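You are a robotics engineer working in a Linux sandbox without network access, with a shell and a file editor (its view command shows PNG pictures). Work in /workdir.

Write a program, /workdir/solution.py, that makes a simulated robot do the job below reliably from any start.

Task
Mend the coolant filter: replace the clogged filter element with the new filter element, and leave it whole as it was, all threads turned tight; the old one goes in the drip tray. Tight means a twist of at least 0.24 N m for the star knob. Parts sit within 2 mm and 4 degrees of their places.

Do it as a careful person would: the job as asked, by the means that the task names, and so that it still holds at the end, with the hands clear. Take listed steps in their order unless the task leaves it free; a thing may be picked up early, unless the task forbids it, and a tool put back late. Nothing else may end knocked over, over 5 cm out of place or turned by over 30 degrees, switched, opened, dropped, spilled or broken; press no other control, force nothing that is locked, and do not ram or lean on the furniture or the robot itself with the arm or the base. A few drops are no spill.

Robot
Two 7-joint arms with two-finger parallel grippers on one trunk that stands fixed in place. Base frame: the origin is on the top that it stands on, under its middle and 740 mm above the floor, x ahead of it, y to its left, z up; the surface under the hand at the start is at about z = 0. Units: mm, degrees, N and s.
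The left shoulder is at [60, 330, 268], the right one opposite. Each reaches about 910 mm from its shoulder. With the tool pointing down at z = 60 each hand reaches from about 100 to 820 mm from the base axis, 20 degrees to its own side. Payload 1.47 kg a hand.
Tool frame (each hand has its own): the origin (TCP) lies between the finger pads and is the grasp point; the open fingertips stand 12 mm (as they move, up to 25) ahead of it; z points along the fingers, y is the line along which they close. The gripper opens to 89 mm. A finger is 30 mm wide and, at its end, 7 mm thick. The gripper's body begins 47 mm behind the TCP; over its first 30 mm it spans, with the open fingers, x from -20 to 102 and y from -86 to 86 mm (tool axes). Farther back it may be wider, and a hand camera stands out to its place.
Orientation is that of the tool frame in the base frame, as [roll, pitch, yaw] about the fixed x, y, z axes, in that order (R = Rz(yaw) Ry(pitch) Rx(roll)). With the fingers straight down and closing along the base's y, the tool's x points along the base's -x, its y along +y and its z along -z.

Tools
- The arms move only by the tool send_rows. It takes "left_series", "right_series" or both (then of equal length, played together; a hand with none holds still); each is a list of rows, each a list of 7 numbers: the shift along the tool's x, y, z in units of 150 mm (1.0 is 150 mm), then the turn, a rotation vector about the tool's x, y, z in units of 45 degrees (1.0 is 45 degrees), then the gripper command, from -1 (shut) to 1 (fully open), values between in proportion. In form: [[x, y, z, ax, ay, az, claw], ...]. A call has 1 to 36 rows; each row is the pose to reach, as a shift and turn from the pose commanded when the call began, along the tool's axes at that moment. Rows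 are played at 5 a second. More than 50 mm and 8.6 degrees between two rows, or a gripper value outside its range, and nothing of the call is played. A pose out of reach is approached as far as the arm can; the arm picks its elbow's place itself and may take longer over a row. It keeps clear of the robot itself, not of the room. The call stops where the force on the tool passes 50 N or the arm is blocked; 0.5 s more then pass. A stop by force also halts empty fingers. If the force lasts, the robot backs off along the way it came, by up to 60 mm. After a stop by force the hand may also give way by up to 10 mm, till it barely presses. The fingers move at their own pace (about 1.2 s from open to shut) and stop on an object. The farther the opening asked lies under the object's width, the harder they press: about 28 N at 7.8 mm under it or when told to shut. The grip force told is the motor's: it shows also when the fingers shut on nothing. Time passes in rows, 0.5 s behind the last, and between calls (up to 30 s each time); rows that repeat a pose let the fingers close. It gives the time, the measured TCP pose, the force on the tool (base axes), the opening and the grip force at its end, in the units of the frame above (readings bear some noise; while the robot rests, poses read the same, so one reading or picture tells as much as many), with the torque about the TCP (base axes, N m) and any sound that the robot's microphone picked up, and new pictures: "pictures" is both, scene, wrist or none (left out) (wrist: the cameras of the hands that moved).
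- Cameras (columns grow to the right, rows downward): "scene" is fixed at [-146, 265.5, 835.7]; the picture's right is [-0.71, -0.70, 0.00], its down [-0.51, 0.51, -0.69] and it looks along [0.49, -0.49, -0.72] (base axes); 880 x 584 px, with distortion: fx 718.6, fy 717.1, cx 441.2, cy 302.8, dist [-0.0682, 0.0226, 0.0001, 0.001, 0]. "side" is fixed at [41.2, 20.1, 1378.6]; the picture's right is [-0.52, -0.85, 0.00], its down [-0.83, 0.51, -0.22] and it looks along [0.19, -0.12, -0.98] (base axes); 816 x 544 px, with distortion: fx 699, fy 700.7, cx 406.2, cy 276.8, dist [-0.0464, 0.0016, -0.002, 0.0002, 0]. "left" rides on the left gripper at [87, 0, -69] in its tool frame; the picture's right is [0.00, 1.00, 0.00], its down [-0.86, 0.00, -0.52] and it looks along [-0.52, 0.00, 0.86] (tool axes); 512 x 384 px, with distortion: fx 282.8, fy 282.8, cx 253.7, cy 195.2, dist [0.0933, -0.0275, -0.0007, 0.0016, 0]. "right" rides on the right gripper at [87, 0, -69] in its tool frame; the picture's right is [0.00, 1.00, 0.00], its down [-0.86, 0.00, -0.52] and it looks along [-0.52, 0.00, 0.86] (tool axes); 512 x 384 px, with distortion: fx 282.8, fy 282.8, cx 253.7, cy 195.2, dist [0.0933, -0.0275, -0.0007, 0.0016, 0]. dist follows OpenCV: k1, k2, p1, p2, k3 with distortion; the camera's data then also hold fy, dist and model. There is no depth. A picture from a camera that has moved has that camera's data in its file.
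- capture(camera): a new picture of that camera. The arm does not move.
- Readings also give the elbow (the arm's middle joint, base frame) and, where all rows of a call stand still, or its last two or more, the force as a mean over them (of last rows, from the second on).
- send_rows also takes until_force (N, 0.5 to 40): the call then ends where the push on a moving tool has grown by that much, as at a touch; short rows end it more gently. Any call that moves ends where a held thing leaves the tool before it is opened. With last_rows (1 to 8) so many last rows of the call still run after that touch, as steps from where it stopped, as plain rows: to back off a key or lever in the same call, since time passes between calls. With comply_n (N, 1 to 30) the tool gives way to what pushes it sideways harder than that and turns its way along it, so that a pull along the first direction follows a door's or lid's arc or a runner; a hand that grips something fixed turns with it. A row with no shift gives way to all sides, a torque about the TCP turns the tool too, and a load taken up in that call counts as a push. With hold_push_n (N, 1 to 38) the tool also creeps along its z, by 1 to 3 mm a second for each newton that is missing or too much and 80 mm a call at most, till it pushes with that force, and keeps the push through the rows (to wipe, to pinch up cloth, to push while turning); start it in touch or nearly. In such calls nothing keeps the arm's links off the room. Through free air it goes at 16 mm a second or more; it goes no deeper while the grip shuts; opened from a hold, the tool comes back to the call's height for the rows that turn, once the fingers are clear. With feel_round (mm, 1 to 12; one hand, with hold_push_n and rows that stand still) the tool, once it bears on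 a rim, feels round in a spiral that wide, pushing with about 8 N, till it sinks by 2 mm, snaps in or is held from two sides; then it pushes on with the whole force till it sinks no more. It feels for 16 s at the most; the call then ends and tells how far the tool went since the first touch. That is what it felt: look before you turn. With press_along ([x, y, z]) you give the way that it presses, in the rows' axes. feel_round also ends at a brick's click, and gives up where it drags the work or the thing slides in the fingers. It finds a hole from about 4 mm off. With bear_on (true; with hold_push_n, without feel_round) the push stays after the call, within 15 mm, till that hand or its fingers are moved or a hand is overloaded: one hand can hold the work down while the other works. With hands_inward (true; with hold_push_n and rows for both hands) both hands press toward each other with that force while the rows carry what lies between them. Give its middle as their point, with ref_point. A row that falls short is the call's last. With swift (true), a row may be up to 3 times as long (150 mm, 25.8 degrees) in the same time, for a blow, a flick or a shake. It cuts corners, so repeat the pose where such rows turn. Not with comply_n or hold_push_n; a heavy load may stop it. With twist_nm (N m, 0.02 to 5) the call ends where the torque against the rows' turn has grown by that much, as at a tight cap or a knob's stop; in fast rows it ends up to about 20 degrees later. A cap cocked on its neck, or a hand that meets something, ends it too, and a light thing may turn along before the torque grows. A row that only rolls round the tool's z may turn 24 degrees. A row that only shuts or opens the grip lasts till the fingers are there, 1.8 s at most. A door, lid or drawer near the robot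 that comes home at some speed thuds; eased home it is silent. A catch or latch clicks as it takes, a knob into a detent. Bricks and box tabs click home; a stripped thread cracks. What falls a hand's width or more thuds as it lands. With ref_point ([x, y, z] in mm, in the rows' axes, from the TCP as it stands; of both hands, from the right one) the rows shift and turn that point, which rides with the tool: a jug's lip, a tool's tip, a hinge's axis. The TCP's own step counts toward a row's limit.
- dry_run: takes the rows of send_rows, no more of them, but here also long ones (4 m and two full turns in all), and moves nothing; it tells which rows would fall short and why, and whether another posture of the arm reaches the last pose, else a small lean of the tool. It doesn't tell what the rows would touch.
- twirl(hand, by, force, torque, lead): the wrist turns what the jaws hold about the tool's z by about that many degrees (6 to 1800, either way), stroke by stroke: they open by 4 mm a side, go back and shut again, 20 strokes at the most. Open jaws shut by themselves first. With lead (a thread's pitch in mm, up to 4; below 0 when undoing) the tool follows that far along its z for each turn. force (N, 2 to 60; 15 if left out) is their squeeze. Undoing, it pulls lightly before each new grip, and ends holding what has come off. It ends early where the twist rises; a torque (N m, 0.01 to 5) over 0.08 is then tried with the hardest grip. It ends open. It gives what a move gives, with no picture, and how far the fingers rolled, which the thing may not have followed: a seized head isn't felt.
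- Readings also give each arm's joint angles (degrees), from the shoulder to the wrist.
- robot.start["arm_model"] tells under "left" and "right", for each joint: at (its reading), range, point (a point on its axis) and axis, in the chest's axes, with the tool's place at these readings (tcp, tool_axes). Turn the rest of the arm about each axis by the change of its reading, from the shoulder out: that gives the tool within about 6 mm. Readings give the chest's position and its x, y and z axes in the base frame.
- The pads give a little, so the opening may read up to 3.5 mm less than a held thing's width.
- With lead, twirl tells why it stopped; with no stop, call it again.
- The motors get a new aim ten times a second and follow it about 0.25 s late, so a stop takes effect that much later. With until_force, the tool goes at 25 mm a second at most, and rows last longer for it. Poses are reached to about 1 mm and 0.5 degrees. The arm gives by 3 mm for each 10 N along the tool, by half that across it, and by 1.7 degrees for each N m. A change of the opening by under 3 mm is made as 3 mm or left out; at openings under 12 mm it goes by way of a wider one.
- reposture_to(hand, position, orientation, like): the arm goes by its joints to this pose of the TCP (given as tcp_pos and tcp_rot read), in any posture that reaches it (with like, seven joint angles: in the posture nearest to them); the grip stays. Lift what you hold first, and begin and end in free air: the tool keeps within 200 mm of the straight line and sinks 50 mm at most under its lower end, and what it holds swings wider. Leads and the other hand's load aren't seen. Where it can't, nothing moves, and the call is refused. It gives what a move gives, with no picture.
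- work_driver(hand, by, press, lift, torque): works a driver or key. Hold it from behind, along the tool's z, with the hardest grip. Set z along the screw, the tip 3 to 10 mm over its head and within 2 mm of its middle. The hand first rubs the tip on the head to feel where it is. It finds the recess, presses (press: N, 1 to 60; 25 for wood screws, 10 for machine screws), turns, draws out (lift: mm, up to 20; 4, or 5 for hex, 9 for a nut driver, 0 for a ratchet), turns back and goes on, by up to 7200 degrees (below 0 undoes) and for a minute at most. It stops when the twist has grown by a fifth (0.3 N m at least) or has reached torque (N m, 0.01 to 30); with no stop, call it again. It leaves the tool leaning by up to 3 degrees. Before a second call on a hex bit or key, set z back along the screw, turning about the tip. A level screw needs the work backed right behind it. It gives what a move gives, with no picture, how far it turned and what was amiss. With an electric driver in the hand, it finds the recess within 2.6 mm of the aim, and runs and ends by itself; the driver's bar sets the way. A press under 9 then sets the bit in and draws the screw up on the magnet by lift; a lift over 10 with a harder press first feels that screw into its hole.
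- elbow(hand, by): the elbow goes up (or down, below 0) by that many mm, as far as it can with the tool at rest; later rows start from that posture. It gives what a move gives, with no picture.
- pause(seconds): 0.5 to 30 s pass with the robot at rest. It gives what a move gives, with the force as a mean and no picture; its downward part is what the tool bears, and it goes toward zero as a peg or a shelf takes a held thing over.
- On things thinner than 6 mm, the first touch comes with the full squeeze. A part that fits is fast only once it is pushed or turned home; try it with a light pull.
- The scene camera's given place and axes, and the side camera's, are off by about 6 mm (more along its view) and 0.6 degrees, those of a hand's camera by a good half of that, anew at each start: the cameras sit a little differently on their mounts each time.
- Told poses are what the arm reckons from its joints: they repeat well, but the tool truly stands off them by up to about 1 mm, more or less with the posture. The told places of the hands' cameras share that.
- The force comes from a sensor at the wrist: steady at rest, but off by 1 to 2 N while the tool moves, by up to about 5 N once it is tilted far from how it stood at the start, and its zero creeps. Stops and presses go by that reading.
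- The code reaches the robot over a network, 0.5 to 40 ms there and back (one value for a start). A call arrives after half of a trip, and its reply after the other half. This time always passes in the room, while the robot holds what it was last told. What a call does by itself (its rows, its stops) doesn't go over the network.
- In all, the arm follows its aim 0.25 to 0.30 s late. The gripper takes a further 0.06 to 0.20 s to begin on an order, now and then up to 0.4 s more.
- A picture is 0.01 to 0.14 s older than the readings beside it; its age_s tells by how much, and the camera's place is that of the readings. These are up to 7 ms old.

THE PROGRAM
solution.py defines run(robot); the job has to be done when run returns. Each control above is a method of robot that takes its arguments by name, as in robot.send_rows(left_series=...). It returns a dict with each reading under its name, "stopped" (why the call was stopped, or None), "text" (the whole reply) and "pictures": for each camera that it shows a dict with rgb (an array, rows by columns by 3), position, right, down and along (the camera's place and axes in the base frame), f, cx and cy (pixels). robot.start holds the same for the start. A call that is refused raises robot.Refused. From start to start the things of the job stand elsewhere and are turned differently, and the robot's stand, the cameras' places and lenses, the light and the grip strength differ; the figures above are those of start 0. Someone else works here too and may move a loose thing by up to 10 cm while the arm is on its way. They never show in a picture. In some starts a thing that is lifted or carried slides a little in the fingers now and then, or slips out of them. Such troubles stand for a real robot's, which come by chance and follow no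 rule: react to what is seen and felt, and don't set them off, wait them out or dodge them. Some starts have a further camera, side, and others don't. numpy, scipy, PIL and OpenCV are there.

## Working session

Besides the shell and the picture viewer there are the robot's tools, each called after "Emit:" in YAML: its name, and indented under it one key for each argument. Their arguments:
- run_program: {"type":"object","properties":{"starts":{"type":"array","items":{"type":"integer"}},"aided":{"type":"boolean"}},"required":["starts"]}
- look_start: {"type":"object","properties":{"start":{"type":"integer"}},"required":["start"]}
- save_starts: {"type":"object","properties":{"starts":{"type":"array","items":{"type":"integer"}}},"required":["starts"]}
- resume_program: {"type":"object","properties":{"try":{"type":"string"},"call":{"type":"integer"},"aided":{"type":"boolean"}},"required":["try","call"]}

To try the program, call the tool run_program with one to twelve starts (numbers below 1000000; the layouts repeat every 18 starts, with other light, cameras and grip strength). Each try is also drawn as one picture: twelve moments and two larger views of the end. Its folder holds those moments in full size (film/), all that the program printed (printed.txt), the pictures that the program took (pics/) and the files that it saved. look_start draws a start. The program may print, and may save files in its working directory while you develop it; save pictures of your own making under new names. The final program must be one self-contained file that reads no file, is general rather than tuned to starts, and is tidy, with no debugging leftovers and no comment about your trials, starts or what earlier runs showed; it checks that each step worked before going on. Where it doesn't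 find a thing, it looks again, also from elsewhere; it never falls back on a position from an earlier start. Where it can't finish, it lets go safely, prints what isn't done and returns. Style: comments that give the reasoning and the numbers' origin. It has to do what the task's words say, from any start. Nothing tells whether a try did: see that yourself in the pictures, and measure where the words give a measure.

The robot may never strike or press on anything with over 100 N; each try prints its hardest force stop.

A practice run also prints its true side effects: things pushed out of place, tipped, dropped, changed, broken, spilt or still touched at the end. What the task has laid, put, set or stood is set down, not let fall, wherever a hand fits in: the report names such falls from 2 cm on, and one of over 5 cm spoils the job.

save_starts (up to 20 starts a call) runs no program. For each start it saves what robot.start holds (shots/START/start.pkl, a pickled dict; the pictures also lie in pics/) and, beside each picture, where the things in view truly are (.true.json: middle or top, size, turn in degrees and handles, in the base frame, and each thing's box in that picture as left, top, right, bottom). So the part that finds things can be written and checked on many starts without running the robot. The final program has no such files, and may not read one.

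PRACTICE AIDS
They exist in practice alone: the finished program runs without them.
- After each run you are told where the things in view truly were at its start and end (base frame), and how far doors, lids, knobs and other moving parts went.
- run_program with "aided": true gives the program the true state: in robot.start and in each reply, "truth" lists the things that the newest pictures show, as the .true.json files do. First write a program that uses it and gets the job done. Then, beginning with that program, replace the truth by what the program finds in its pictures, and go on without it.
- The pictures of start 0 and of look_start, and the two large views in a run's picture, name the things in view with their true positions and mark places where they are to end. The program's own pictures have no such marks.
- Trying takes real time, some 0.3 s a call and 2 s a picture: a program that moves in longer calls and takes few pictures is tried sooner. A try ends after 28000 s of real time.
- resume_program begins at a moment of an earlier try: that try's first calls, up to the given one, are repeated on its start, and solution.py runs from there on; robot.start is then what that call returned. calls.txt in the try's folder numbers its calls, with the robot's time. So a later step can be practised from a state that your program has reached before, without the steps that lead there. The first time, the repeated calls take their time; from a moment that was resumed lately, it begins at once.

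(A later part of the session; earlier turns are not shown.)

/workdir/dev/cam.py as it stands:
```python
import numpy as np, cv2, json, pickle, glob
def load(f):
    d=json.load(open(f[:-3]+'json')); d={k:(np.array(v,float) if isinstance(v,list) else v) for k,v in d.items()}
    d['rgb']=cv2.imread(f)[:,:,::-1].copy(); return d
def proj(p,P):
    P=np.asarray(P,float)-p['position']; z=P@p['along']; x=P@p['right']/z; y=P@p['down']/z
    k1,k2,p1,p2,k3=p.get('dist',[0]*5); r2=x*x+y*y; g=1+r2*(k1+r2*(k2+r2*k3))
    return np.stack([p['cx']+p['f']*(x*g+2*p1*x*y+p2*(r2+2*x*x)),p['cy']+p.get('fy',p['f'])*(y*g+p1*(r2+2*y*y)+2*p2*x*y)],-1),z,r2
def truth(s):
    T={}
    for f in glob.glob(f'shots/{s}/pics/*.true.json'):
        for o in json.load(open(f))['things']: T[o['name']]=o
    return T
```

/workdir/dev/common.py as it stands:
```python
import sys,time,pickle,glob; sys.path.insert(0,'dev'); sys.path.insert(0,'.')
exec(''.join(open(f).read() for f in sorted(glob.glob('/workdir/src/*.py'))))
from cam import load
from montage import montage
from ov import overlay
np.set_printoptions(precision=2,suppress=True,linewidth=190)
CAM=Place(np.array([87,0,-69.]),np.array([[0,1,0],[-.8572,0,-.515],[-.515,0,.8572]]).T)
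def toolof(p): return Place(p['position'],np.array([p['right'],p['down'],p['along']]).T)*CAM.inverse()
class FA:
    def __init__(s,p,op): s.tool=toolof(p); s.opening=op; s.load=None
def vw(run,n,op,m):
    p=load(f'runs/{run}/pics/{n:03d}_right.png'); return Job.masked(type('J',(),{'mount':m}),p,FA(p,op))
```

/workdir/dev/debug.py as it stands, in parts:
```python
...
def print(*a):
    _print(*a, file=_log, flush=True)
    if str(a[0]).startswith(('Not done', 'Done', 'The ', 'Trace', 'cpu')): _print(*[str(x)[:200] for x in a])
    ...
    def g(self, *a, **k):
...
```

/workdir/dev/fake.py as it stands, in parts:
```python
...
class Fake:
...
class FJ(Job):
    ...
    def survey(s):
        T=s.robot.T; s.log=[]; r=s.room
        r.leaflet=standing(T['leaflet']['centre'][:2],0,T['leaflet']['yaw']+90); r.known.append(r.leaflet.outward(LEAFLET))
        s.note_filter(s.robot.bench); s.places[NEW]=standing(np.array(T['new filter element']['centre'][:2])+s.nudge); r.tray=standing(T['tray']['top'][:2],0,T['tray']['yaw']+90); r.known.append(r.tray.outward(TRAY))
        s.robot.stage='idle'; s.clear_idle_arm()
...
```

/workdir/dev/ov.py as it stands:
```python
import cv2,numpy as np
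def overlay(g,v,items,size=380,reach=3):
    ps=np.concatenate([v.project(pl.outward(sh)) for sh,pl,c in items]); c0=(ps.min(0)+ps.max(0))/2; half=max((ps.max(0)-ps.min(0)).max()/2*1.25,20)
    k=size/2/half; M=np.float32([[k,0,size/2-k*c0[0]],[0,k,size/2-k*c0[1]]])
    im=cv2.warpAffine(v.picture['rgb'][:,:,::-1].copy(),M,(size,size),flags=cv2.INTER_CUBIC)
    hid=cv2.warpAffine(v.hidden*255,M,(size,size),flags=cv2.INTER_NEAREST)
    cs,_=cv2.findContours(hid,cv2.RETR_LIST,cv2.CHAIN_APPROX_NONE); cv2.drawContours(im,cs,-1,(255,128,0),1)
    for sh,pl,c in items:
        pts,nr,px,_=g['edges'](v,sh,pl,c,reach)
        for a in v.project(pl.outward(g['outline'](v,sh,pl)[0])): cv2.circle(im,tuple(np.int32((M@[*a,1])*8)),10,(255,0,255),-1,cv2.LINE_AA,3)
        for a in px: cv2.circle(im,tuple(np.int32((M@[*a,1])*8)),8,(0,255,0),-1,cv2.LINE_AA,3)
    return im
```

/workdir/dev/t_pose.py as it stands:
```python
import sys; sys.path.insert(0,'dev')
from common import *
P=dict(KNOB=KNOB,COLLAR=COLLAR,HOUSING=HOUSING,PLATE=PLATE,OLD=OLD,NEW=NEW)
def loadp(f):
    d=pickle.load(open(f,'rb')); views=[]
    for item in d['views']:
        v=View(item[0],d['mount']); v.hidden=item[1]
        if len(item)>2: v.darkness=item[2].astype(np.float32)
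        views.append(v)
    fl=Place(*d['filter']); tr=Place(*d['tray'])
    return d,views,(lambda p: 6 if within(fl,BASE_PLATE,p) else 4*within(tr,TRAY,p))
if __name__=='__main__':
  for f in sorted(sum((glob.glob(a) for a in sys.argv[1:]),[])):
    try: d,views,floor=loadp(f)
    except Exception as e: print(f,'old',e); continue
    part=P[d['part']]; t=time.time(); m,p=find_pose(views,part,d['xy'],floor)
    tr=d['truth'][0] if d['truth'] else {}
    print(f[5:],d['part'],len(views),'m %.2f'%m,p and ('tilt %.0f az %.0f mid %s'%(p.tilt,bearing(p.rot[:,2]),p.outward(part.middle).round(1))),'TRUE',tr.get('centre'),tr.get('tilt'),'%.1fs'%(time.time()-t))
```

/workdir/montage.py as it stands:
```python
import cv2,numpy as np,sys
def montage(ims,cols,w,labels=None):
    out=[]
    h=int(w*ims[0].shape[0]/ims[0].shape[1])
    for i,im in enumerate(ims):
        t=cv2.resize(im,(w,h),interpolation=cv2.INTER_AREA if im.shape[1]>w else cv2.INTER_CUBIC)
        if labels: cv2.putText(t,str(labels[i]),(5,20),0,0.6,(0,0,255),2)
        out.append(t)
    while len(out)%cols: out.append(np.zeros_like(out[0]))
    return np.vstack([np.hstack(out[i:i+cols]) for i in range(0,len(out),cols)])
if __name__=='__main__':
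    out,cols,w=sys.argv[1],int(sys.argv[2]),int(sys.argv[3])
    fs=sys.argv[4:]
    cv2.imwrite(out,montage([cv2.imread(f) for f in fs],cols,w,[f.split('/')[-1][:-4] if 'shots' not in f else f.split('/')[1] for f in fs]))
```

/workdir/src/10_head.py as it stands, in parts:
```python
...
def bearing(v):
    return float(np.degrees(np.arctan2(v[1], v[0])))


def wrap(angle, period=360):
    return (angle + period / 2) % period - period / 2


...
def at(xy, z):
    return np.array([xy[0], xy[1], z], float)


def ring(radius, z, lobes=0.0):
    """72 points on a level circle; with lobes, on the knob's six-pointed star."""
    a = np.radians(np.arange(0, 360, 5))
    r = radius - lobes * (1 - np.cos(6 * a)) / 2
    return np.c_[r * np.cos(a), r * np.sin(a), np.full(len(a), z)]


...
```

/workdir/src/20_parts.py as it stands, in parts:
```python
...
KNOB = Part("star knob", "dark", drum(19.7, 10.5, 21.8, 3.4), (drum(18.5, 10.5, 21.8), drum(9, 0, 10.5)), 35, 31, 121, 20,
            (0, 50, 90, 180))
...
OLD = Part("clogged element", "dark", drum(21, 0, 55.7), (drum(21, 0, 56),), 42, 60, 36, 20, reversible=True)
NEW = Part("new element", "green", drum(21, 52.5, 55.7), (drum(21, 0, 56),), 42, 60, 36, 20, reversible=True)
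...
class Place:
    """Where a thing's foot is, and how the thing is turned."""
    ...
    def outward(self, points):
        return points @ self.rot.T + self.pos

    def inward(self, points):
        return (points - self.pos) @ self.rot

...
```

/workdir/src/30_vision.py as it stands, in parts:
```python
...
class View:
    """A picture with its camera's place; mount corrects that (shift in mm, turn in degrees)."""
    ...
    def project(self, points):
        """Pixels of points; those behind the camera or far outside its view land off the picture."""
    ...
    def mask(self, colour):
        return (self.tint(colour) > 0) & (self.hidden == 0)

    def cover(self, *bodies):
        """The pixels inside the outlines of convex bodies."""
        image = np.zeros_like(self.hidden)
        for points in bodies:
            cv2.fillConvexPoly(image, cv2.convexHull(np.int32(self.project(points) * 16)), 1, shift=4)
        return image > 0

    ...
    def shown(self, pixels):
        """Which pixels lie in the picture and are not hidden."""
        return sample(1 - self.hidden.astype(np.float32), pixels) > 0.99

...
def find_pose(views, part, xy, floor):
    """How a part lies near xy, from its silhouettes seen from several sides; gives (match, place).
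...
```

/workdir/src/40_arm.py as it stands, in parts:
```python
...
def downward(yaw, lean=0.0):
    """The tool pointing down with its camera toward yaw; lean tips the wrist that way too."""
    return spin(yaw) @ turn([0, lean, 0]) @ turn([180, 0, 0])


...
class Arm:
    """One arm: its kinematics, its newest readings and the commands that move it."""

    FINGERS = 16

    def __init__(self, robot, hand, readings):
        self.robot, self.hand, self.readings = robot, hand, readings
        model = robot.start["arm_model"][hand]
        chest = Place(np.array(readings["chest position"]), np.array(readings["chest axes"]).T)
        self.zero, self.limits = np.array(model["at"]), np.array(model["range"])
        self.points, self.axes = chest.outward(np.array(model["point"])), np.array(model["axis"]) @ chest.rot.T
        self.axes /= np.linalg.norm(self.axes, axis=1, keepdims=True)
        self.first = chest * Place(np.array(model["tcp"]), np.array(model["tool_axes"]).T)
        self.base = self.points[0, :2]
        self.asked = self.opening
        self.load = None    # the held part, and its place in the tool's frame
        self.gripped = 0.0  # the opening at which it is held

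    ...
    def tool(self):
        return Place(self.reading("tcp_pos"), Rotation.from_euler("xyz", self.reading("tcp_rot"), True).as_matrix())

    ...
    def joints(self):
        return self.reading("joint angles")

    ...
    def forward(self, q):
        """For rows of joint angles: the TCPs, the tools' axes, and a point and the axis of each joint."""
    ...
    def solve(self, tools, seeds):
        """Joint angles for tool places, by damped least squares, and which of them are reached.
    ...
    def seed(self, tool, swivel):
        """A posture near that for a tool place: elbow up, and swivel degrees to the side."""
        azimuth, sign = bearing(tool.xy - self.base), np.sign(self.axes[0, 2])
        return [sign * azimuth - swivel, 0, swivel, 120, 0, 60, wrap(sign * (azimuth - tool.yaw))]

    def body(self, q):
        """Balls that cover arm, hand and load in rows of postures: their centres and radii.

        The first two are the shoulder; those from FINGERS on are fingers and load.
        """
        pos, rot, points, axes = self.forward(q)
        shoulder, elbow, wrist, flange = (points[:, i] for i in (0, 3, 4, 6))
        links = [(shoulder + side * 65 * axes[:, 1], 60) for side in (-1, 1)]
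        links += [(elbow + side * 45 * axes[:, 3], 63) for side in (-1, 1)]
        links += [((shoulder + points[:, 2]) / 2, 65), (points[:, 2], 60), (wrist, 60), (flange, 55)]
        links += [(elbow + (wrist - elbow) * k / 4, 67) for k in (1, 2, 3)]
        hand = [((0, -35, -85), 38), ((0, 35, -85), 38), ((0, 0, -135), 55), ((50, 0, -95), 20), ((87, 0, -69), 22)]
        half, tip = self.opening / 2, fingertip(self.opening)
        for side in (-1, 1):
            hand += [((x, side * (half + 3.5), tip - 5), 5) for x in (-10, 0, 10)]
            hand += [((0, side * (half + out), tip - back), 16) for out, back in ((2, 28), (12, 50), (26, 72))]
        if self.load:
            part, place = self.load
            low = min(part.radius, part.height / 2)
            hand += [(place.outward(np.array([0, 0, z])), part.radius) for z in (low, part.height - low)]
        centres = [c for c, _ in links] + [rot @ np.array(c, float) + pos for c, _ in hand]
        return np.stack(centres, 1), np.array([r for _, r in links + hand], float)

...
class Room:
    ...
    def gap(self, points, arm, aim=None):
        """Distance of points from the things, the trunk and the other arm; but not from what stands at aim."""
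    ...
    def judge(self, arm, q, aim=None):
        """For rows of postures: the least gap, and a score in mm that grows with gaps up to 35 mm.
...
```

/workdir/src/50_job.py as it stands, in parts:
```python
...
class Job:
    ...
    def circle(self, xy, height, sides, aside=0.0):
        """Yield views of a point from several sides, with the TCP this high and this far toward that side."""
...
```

View /workdir/runs/021_start104/film.png

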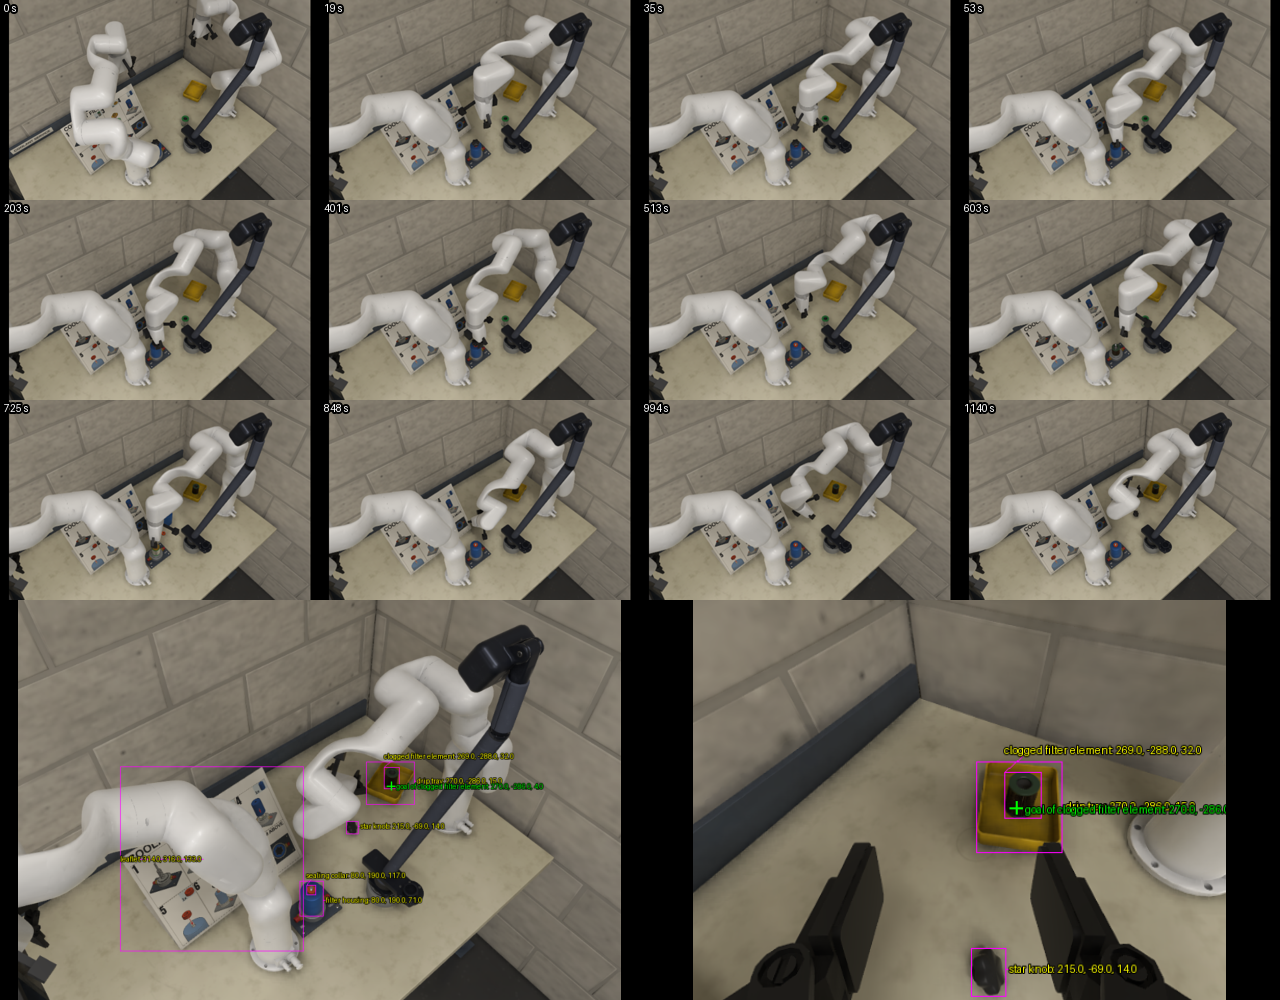

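```bash
cd /workdir && sed -n 1,60p dev/fake.py; grep -m3 -E "^(survey|calibrate)" runs/021_start104/log.txt
```

```text
# kinematics-only stand-in for testing the planner on all layouts
exec(open('dev/common.py').read())
from cam import truth
class Refused(Exception): pass
class Fake:
    Refused=Refused
    def __init__(s,n):
        s.start=pickle.load(open(f'shots/{n}/start.pkl','rb')); s.T=truth(n); s.job=None; s.wall=(999,''); s.stage=''; s.j7=0; s.short=0
        T=s.T; s.F=np.array(T['filter housing']['centre'][:2]); s.bench=standing(s.F,0,T['filter housing']['yaw']+90)
    gap=(999,''); moves=0
    def track(s,arm,qs,fly=False):
        c,r=arm.body(np.atleast_2d(qs)); p=s.bench.inward(c)
        if fly: s.gap=min(s.gap,(round(s.job.room.judge(arm,qs)[0].min()),s.stage,qs[0].round().tolist(),qs[-1].round().tolist()))
        g=np.stack([490-p[...,0]-r,665+p[...,1]-r]); i=np.unravel_index(g.argmin(),g.shape); s.wall=min(s.wall,(round(g.min()),s.stage,'BR'[i[0]],int(i[2]),np.atleast_2d(qs)[i[1]].round().astype(int).tolist()))
    def out(s,arm,q):
        pos,rot,_,_=arm.forward(q[None]); h=arm.hand
        return {h+'_elbow':[0,0,0],h+'_joint angles':q,h+'_tcp_pos':pos[0],h+'_tcp_rot':Rotation.from_matrix(rot[0]).as_euler('xyz',True),'stopped':None}
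    def reposture_to(s,hand,position,orientation,like):
        s.moves+=1; arm=s.job.arm if hand=='right' else s.job.idle; s.track(arm,np.linspace(arm.joints,like,10),True); return s.out(arm,np.array(like))
    def send_rows(s,right_series,**k):
        arm=s.job.arm; t0=arm.tool; q=arm.joints[None]
        for r in right_series[::4]+right_series[-1:]:
            t=t0*Place(np.array(r[:3])*150,turn(np.array(r[3:6])*45)); q,ok=arm.solve([t],q)
            if not ok[0]: s.short+=1; print('short',s.stage,q.round())
            s.track(arm,q)
        o=s.out(arm,q[0]); op=(r[6]+1)*44.5
        o['right_opening']=op if op>1 else (s.job.target.width if s.job.target not in s.job.places or s.job.places[s.job.target].tilt<40 else 2*s.job.target.radius) if not arm.load else arm.opening; o['right_torque']=[0,0,.5]; o['right_wrist_force']=[0,0,0]
        return o
    def twirl(s,**k):
        s.n=getattr(s,'n',0)+1
        return {'stopped':'it has come off' if s.n%6==0 else None,'right_opening':35,'fingers rolled':360}
class FJ(Job):
    def look(s): return None
    def measure(s,view,part,guess,spread): return guess
    def spot(s,view,part): return True
    def note_tray(s,views): return True
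    def seen_on_rod(s,views,part): s.places[part]=standing(s.room.filter.xy,part.seat); return True
    def lower(s,tool,clear=0): s.arm.move(tool); return 0
    def reach_for(s,part): s.target=part; s.robot.stage='pick '+part.name; return super().reach_for(part)
    def bring_over(s,*a,**k):
        s.robot.stage='carry '+s.arm.load[0].name
        t=super().bring_over(*a,**k); place=t*s.arm.load[1]; s.log.append('%s(%d,%d)%s'%(s.arm.load[0].name.split()[-1][:2],*place.xy,'' if abs(t.rot[2,2])>.99 else 'L')); return t
    def survey(s):
        T=s.robot.T; s.log=[]; r=s.room
        r.leaflet=standing(T['leaflet']['centre'][:2],0,T['leaflet']['yaw']+90); r.known.append(r.leaflet.outward(LEAFLET))
        s.note_filter(s.robot.bench); s.places[NEW]=standing(np.array(T['new filter element']['centre'][:2])+s.nudge); r.tray=standing(T['tray']['top'][:2],0,T['tray']['yaw']+90); r.known.append(r.tray.outward(TRAY))
        s.robot.stage='idle'; s.clear_idle_arm()
    def calibrate(s):
        s.robot.stage='cal'; xy=s.room.filter.xy
        s.log.append('views %d+%d'%(len(list(s.circle(xy,330,(-100,0,100)))),len(list(s.circle(xy,215,(130,45,-45,-130))))))
        s.room.square_off()
if __name__=='__main__':
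  for n in map(int,sys.argv[1:]):
    t=time.time(); rb=Fake(n); j=FJ(rb); rb.job=j; j.nudge=np.zeros(2)
    try: list(j.work()); r='ok'
    except Trouble as e: r='FAIL %s at %s'%(e,rb.stage)
    print(n,r,'wall',rb.wall[:4],'gap',rb.gap[:2] if rb.gap[0]<12 else '','short',rb.short,'moves',rb.moves,' '.join(j.log[:6]+[x for x in j.log[6:] if 'L' in x]),round(time.time()-t))
survey = None P(70.4 190.3 0.0 y0 t0.0)P(268.7 -288.4 0.0 y20 t0.0)P(139.4 -71.0 0.0 y0 t0.0)P(305.0 315.0 0.0 y4 t0.0)
calibrate = None P(79.8 189.2 0.0 y-0 t0.0)[0.07, 2.07, 1.36, 0.27, 0.01, 0.17]P(80.0 188.5 121.0 y-0 t0.0)
```

```bash
cd /workdir && cat > dev/t_w.py <<'E'
exec(open('dev/fake.py').read().split("if __name__")[0])
rb=Fake(14); j=FJ(rb); rb.job=j; j.nudge=np.zeros(2); j.survey(); arm=j.arm
for p in (NEW,OLD,KNOB): j.places.pop(p)
q=np.array([[85,30,0,114,-33,101,160.]])
for z in (117,60,53,23):
    t=Place(np.array([224.7,-39.9,z]),downward(-60,-70))
    q,ok=arm.solve([t],q); c,r=arm.body(q); g=j.room.gap(c,arm,np.array([220,-30]))-r
    print(z,ok,q.round(),'judge',j.room.judge(arm,q,np.array([220,-30])))
    print('  ',[(i,c[0,i].round().tolist(),round(g[0,i])) for i in (6,7,10,13)])
    print('   pts',arm.forward(q)[2][0,3:].round().tolist())
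E
python3 dev/t_w.py; grep -c . runs/021_start104/calls.txt; ls runs/021_start104/film
```

```text
117 [ True] [[ 85.  30.   0. 113. -33. 101. 160.]] judge (array([35.]), array([57.]))
   [(6, [98.0, 127.0, 268.0], 86), (7, [154.0, 82.0, 168.0], 62), (10, [93.0, 60.0, 325.0], 50), (13, [161.0, 70.0, 163.0], 59)]
   pts [[76.0, -140.0, 496.0], [98.0, 127.0, 268.0], [98.0, 127.0, 268.0], [154.0, 82.0, 168.0]]
60 [ True] [[ 85.  37.   0. 112. -33.  95. 163.]] judge (array([24.62]), array([46.53]))
   [(6, [102.0, 128.0, 213.0], 45), (7, [154.0, 82.0, 111.0], 45), (10, [96.0, 68.0, 277.0], 47), (13, [161.0, 70.0, 106.0], 43)]
   pts [[80.0, -111.0, 469.0], [102.0, 128.0, 213.0], [102.0, 128.0, 213.0], [154.0, 82.0, 111.0]]
53 [ True] [[ 85.  38.   0. 112. -33.  95. 163.]] judge (array([21.12]), array([43.01]))
   [(6, [102.0, 128.0, 206.0], 39), (7, [154.0, 82.0, 104.0], 44), (10, [97.0, 69.0, 271.0], 46), (13, [161.0, 70.0, 99.0], 43)]
   pts [[80.0, -108.0, 465.0], [102.0, 128.0, 206.0], [102.0, 128.0, 206.0], [154.0, 82.0, 104.0]]
23 [ True] [[ 84.  43.   0. 110. -33.  92. 165.]] judge (array([13.89]), array([35.12]))
   [(6, [104.0, 129.0, 176.0], 14), (7, [154.0, 82.0, 74.0], 29), (10, [99.0, 74.0, 244.0], 43), (13, [161.0, 70.0, 69.0], 34)]
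   pts [[83.0, -93.0, 447.0], [104.0, 129.0, 176.0], [104.0, 129.0, 176.0], [154.0, 82.0, 74.0]]
435
00_0s.png
01_19s.png
02_35s.png
03_53s.png
04_203s.png
05_401s.png
06_513s.png
07_603s.png
08_725s.png
09_848s.png
10_994s.png
11_1140s.png
```

```bash
cd /workdir && python3 - <<'E'
p='src/40_arm.py'; s=open(p).read()
a='''(wrist, 60), (flange, 55)]
'''
assert a in s
s=s.replace(a,'''(wrist, 60)]
        links += [(flange - back * rot[..., 2], 50) for back in (0, 50, 100)]
''').replace('FINGERS = 16','FINGERS = 18')
open(p,'w').write(s)
E
cat > dev/t_balls.py <<'E'
exec(open('dev/common.py').read())
from PIL import Image
out=[]
for n,cam in [(0,'scene'),(3,'scene'),(7,'scene'),(12,'side'),(5,'side'),(9,'scene')]:
    st=pickle.load(open(f'shots/{n}/start.pkl','rb'))
    if cam not in st['pictures']: continue
    rb=type('R',(),{'start':st}); v=View(st['pictures'][cam]); img=np.ascontiguousarray(st['pictures'][cam]['rgb']).copy()
    for h in ('left','right'):
        arm=Arm(rb,h,dict(st)); c,r=arm.body(arm.joints[None])
        for i,(cc,rr) in enumerate(zip(c[0],r)):
            if i>=18: continue
            d=v.camera.inward(cc)[2]
            if d>150: cv2.circle(img,tuple(v.project(cc)[0].astype(int).tolist()),int(rr*v.lens[0,0]/d),(255,0,0) if i in(7,8,9) else (0,160,0),1)
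    out.append(cv2.resize(img,(750,500)))
Image.fromarray(np.vstack([np.hstack(out[:2]),np.hstack(out[2:4])])).save('v/a.png')
E
python3 dev/t_balls.py
```

```text
(no output)
```

View /workdir/v/a.png

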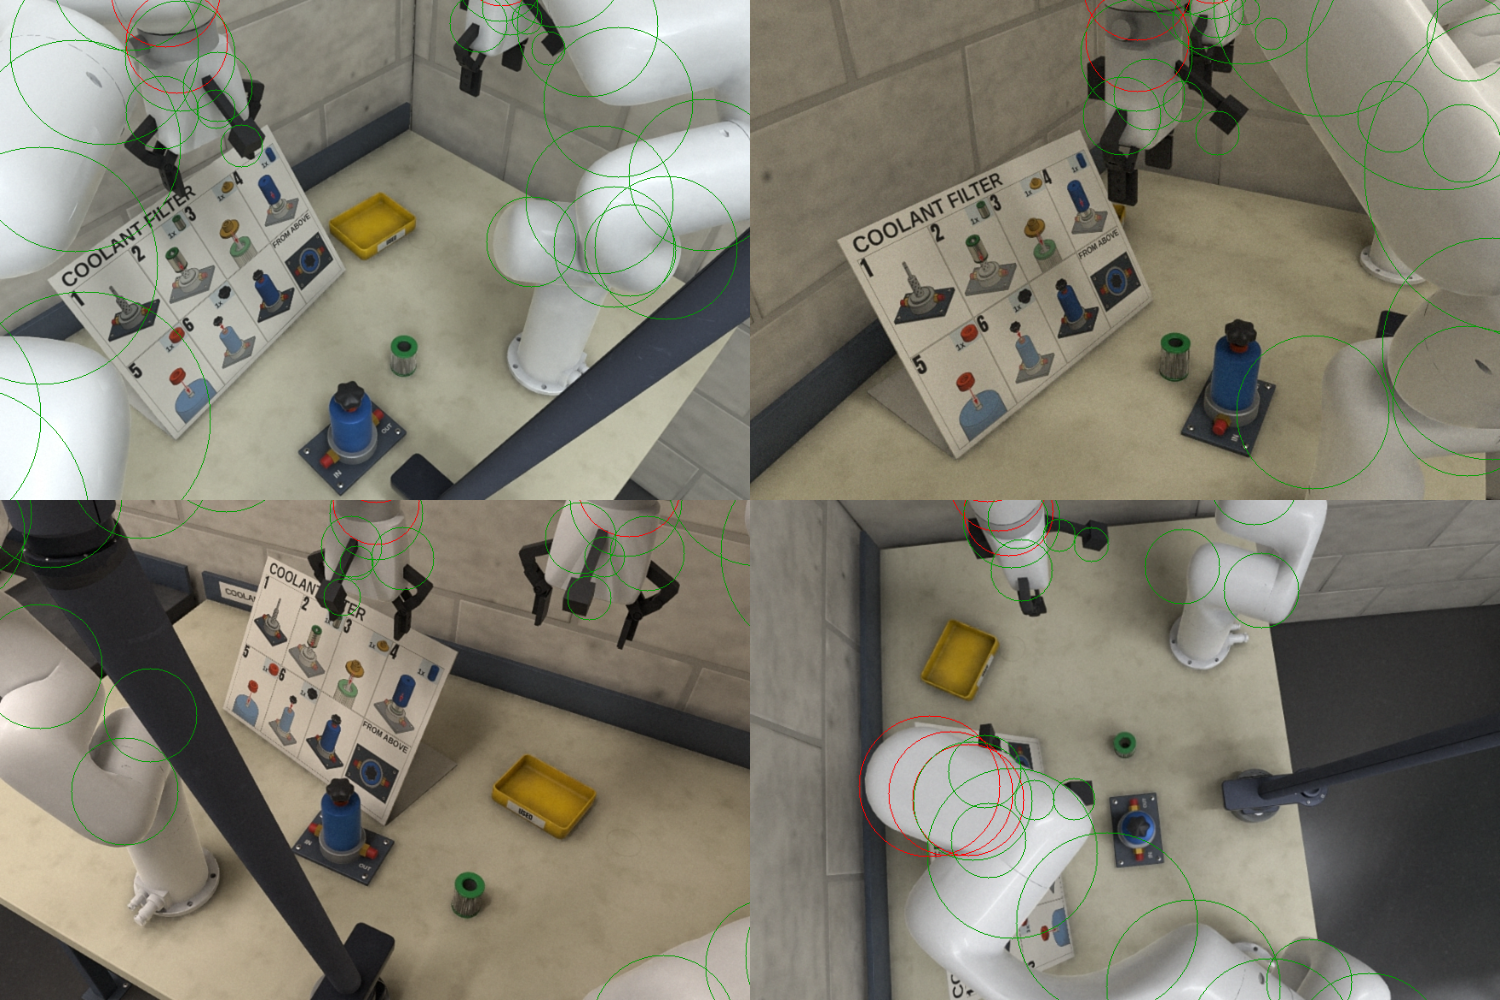

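```bash
cd /workdir && cat > dev/t_balls.py <<'E'
exec(open('dev/common.py').read())
from PIL import Image
out=[]
for n in range(18):
    st=pickle.load(open(f'shots/{n}/start.pkl','rb'))
    if 'side' not in st['pictures']: continue
    rb=type('R',(),{'start':st}); v=View(st['pictures']['side']); img=np.ascontiguousarray(st['pictures']['side']['rgb']).copy()
    sh=0; m=np.zeros(img.shape[:2],np.uint8)
    for h in ('left','right'):
        arm=Arm(rb,h,dict(st)); c,r=arm.body(arm.joints[None])
        sh+=v.shown(v.project(c[0,2:13])).sum()
        for i,(cc,rr) in enumerate(zip(c[0],r)):
            d=v.camera.inward(cc)[2]
            sph=cc+rr*np.concatenate([ring(np.cos(a),np.sin(a)) for a in np.linspace(-1.5,1.5,9)])
            if d>150: m|=v.cover(sph)
    cs,_=cv2.findContours(m,cv2.RETR_LIST,cv2.CHAIN_APPROX_NONE); cv2.drawContours(img,cs,-1,(255,0,0),1)
    out.append((sh,n,cv2.resize(img,(600,400))))
out=sorted(out,key=lambda o:-o[0])[:6]; print([o[:2] for o in out]); out=[o[2] for o in out]
Image.fromarray(np.vstack([np.hstack(out[:2]),np.hstack(out[2:4]),np.hstack(out[4:6])])).save('v/a.png')
E
python3 dev/t_balls.py
```

```text
[(np.int64(22), 10), (np.int64(22), 15), (np.int64(22), 16), (np.int64(21), 2), (np.int64(21), 6), (np.int64(20), 0)]
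```

View /workdir/v/a.png

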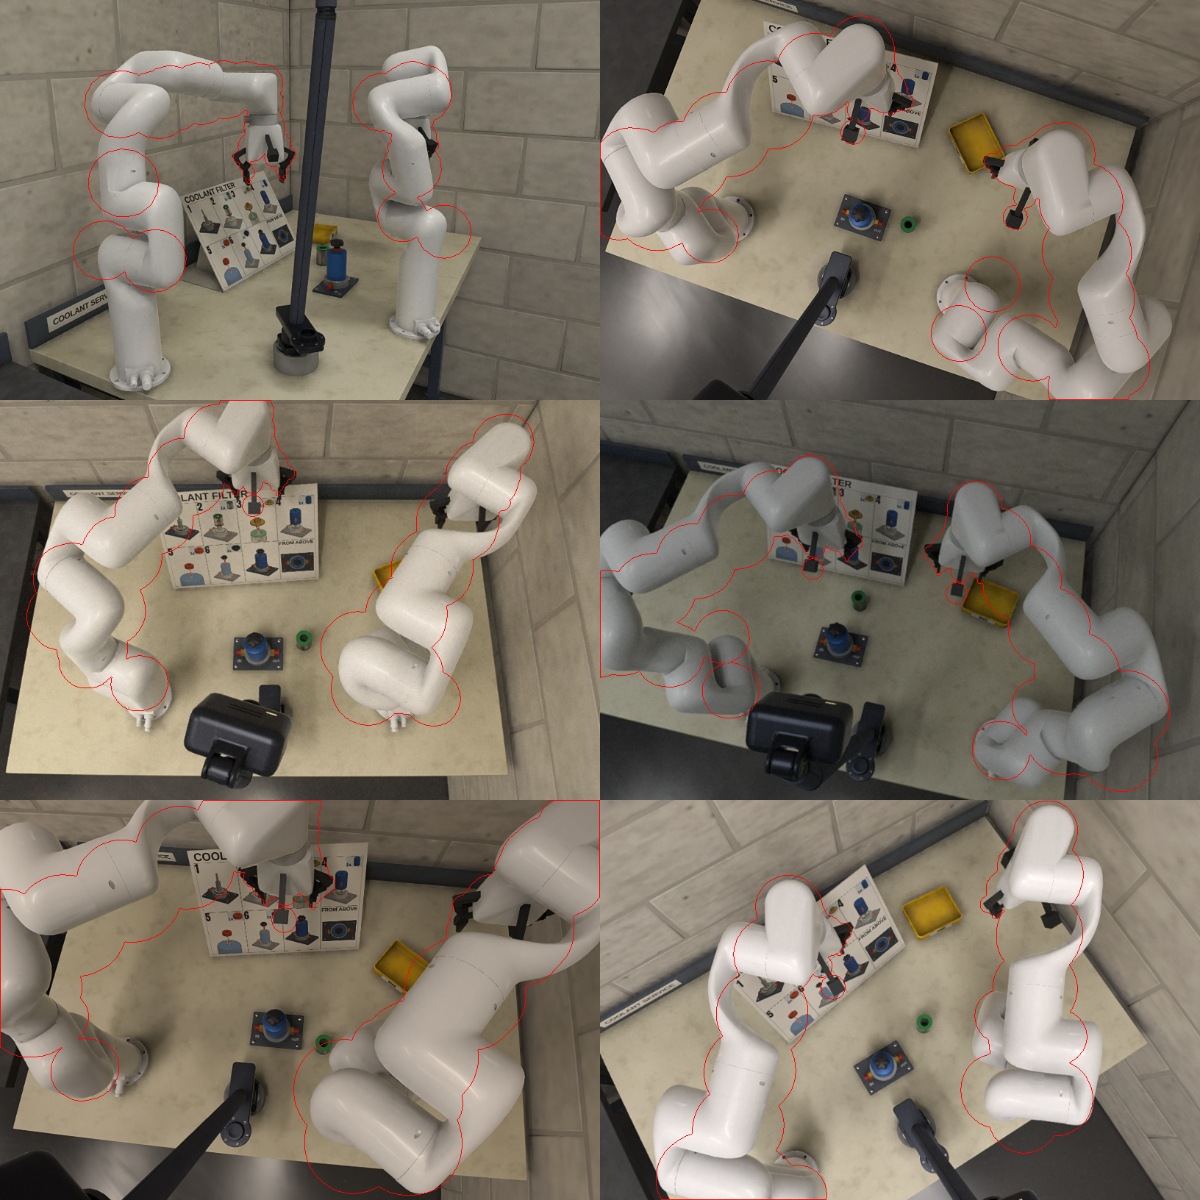

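```bash
cd /workdir && python3 - <<'E'
exec(open('dev/common.py').read())
st=pickle.load(open('shots/0/start.pkl','rb')); rb=type('R',(),{'start':st})
for h in ('left','right'):
    arm=Arm(rb,h,dict(st)); q=np.array([[0,0,0,90,0,90,0.]]); pos,rot,p,a=arm.forward(q); print(h,pos); print(np.c_[p[0].round(),a[0].round(2)])
E
```

```text
left [[531.3  329.84 391.9 ]]
[[ 60. 330. 268.   0.   0.  -1.]
 [ 60. 330. 268.   0.   1.   0.]
 [ 60. 330. 561.   0.   0.  -1.]
 [113. 330. 561.   0.   1.  -0.]
 [455. 330. 639.  -1.   0.  -0.]
 [455. 330. 639.   0.   1.   0.]
 [531. 330. 542.  -0.  -0.   1.]]
right [[ 531.01 -330.11  391.91]]
[[  60. -330.  268.    0.    0.    1.]
 [  60. -330.  268.    0.    1.    0.]
 [  60. -330.  561.   -0.    0.    1.]
 [ 112. -330.  561.    0.    1.    0.]
 [ 455. -330.  639.    1.   -0.    0.]
 [ 455. -330.  639.    0.    1.    0.]
 [ 531. -330.  542.    0.    0.   -1.]]
```

```bash
cd /workdir && python3 - <<'E'
p='src/40_arm.py'; s=open(p).read()
a=s.index("        links = [(shoulder + side"); b=s.index("        hand = [((0, -35")
s=s[:a]+'''        # The two arms are mirror images; elbow and forearm bulge toward the arm's own side.
        ahead, elbow_side, wrist_side = self.sign * axes[:, 4], -self.sign * axes[:, 3], -self.sign * axes[:, 5]
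        links = [(shoulder + side * 65 * axes[:, 1], 60) for side in (-1, 1)]
        links += [((shoulder + points[:, 2]) / 2, 65), (points[:, 2], 60)]
        links += [(elbow - 35 * elbow_side, 60), (elbow + 65 * elbow_side, 58), (wrist - 325 * ahead + 55 * elbow_side, 52)]
        links += [(wrist - back * ahead + out * wrist_side, radius) for back, out, radius in (
            (290, 0, 58), (230, 0, 56), (175, 0, 56), (115, 35, 42), (60, 68, 36), (0, 60, 46), (0, 0, 52))]
        links += [(flange - back * rot[..., 2], 50) for back in (0, 50, 100)]
'''+s[b:]
s=s.replace("FINGERS = 18","FINGERS = 22")
s=s.replace('''        self.base = self.points[0, :2]
''','''        self.base, self.sign = self.points[0, :2], np.sign(self.axes[0, 2])
''')
s=s.replace('''        azimuth, sign = bearing(tool.xy - self.base), np.sign(self.axes[0, 2])
        return [sign * azimuth - swivel, 0, swivel, 120, 0, 60, wrap(sign * (azimuth - tool.yaw))]
''','''        azimuth = bearing(tool.xy - self.base)
        return [self.sign * azimuth - swivel, 0, swivel, 120, 0, 60, wrap(self.sign * (azimuth - tool.yaw))]
''')
open(p,'w').write(s)
E
python3 dev/t_balls.py
```

```text
[(np.int64(22), 10), (np.int64(22), 15), (np.int64(22), 16), (np.int64(21), 9), (np.int64(20), 0), (np.int64(20), 2)]
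```

View /workdir/v/a.png

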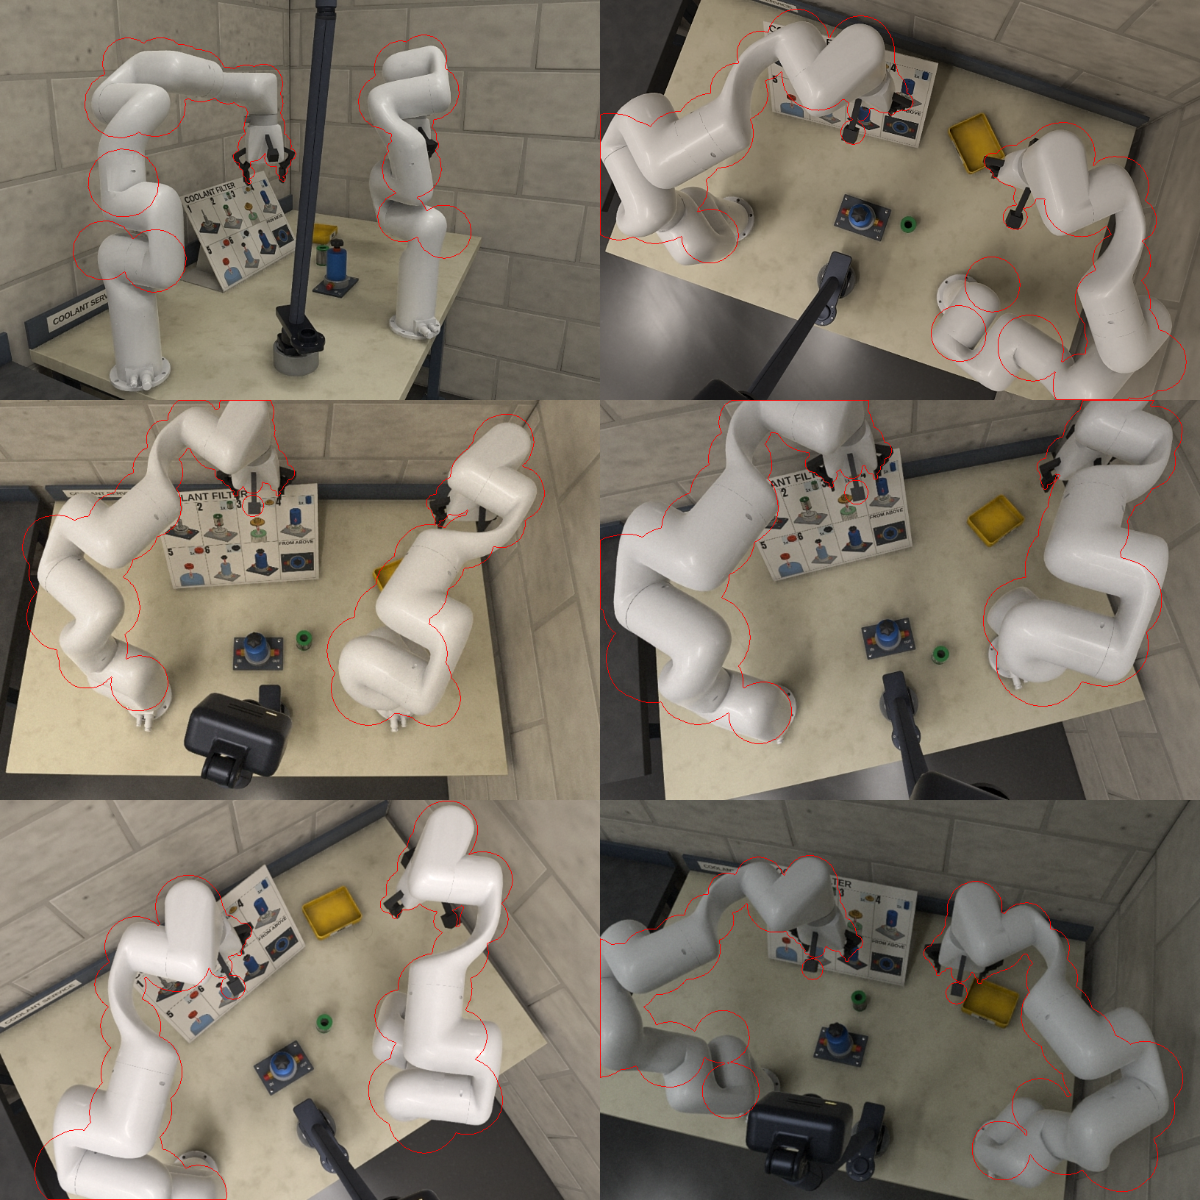

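```bash
cd /workdir && cat > dev/v_pose.py <<'E'
import sys; sys.path.insert(0,'dev')
from t_pose import *
from PIL import Image
rows=[]
for f in sys.argv[1:]:
    d,views,floor=loadp(f); part=P[d['part']]; m,p=find_pose(views,part,d['xy'],floor); row=[]
    print(f,round(m,2),p and round(p.tilt))
    for v in views:
        img=v.picture['rgb'].copy(); img=np.clip(img*1.0,0,255).astype(np.uint8); S=3
        c=v.project(at(d['xy'],10))[0].astype(int); h=int(max(50,part.height*1.1))
        big=cv2.resize(img,None,fx=S,fy=S,interpolation=cv2.INTER_CUBIC)
        def draw(mask,col):
            cs,_=cv2.findContours(cv2.resize(np.uint8(mask),None,fx=S,fy=S,interpolation=cv2.INTER_NEAREST),cv2.RETR_LIST,cv2.CHAIN_APPROX_NONE); cv2.drawContours(big,cs,-1,col,1)
        draw(v.hidden>0,(0,0,255)); draw(v.mask(part.colour),(255,0,0))
        if p: draw(v.cover(*(p.outward(x) for x in part.pieces)),(0,255,0))
        big=cv2.copyMakeBorder(big,900,900,900,900,0); x,y=np.clip(c,-100,600)*S+900
        row.append(cv2.resize(big[y-h*S:y+h*S,x-h*S:x+h*S],(300,300)))
    rows.append(np.hstack(row+[np.zeros((300,300,3),np.uint8)]*(4-len(row))))
Image.fromarray(np.vstack(rows)).save('v/a.png')
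E
python3 dev/v_pose.py runs/021_start103/pose{1,3,9}.pkl runs/021_start104/pose3.pkl
```

```text
runs/021_start103/pose1.pkl 0.56 50
runs/021_start103/pose3.pkl 0.54 180
runs/021_start103/pose9.pkl 0.46 52
runs/021_start104/pose3.pkl 0.85 0
```

View /workdir/v/a.png

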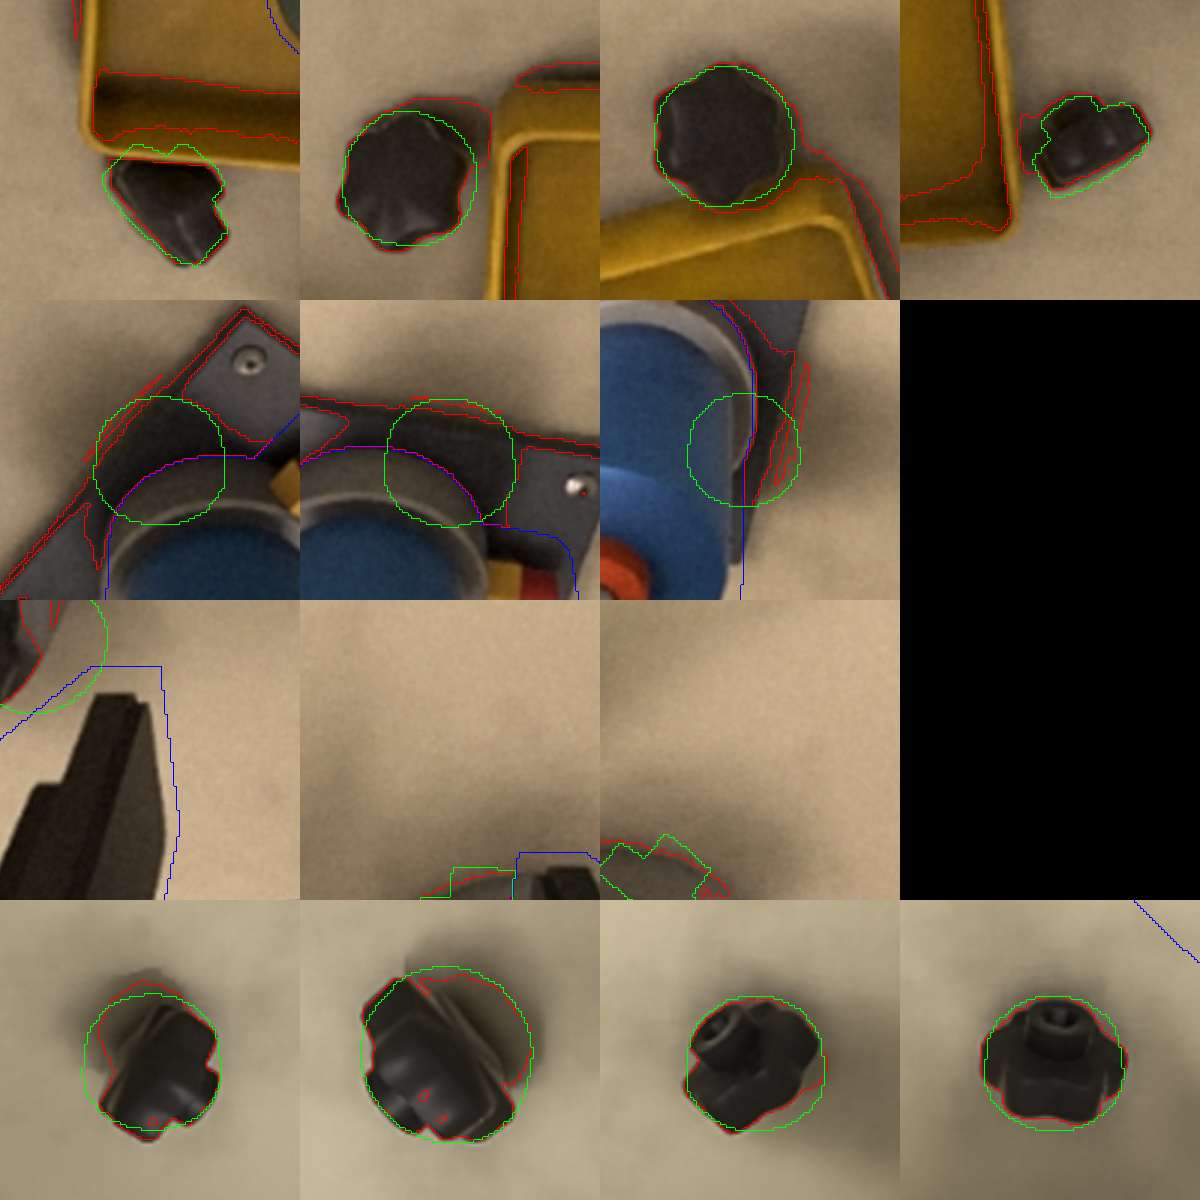

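```bash
cd /workdir && cat > dev/t_dark.py <<'E'
import sys; sys.path.insert(0,'dev')
from t_pose import *
from PIL import Image
rows=[]
for f in sys.argv[1:]:
    d,views,floor=loadp(f); part=P[d['part']]; row=[]
    for v in views[1:3]:
        c=v.project(at(d['xy'],10))[0].astype(int); h=int(max(45,part.height*1.1))
        r,g,b=cv2.split(cv2.GaussianBlur(v.rgb,(0,0),1.0))
        val=np.maximum(np.maximum(r,g),b)
        hue=(g-b)/(g+b+14)
        for img in (np.clip(v.rgb*1.3,0,255), cv2.applyColorMap(np.uint8(np.clip(val/120*255,0,255)),cv2.COLORMAP_JET)[...,::-1], cv2.applyColorMap(np.uint8(np.clip((hue+.05)/.25*255,0,255)),cv2.COLORMAP_JET)[...,::-1]):
            big=cv2.copyMakeBorder(np.uint8(img),300,300,300,300,0); x,y=c+300
            row.append(cv2.resize(big[y-h:y+h,x-h:x+h],(200,200),interpolation=cv2.INTER_NEAREST))
    rows.append(np.hstack(row))
Image.fromarray(np.vstack(rows)).save('v/a.png')
E
python3 dev/t_dark.py runs/021_start103/pose1.pkl runs/021_start104/pose3.pkl runs/020_start17/pose3.pkl runs/021_start101/pose2.pkl runs/021_start107/pose2.pkl runs/020_start6/pose2.pkl
```

```text
(no output)
```

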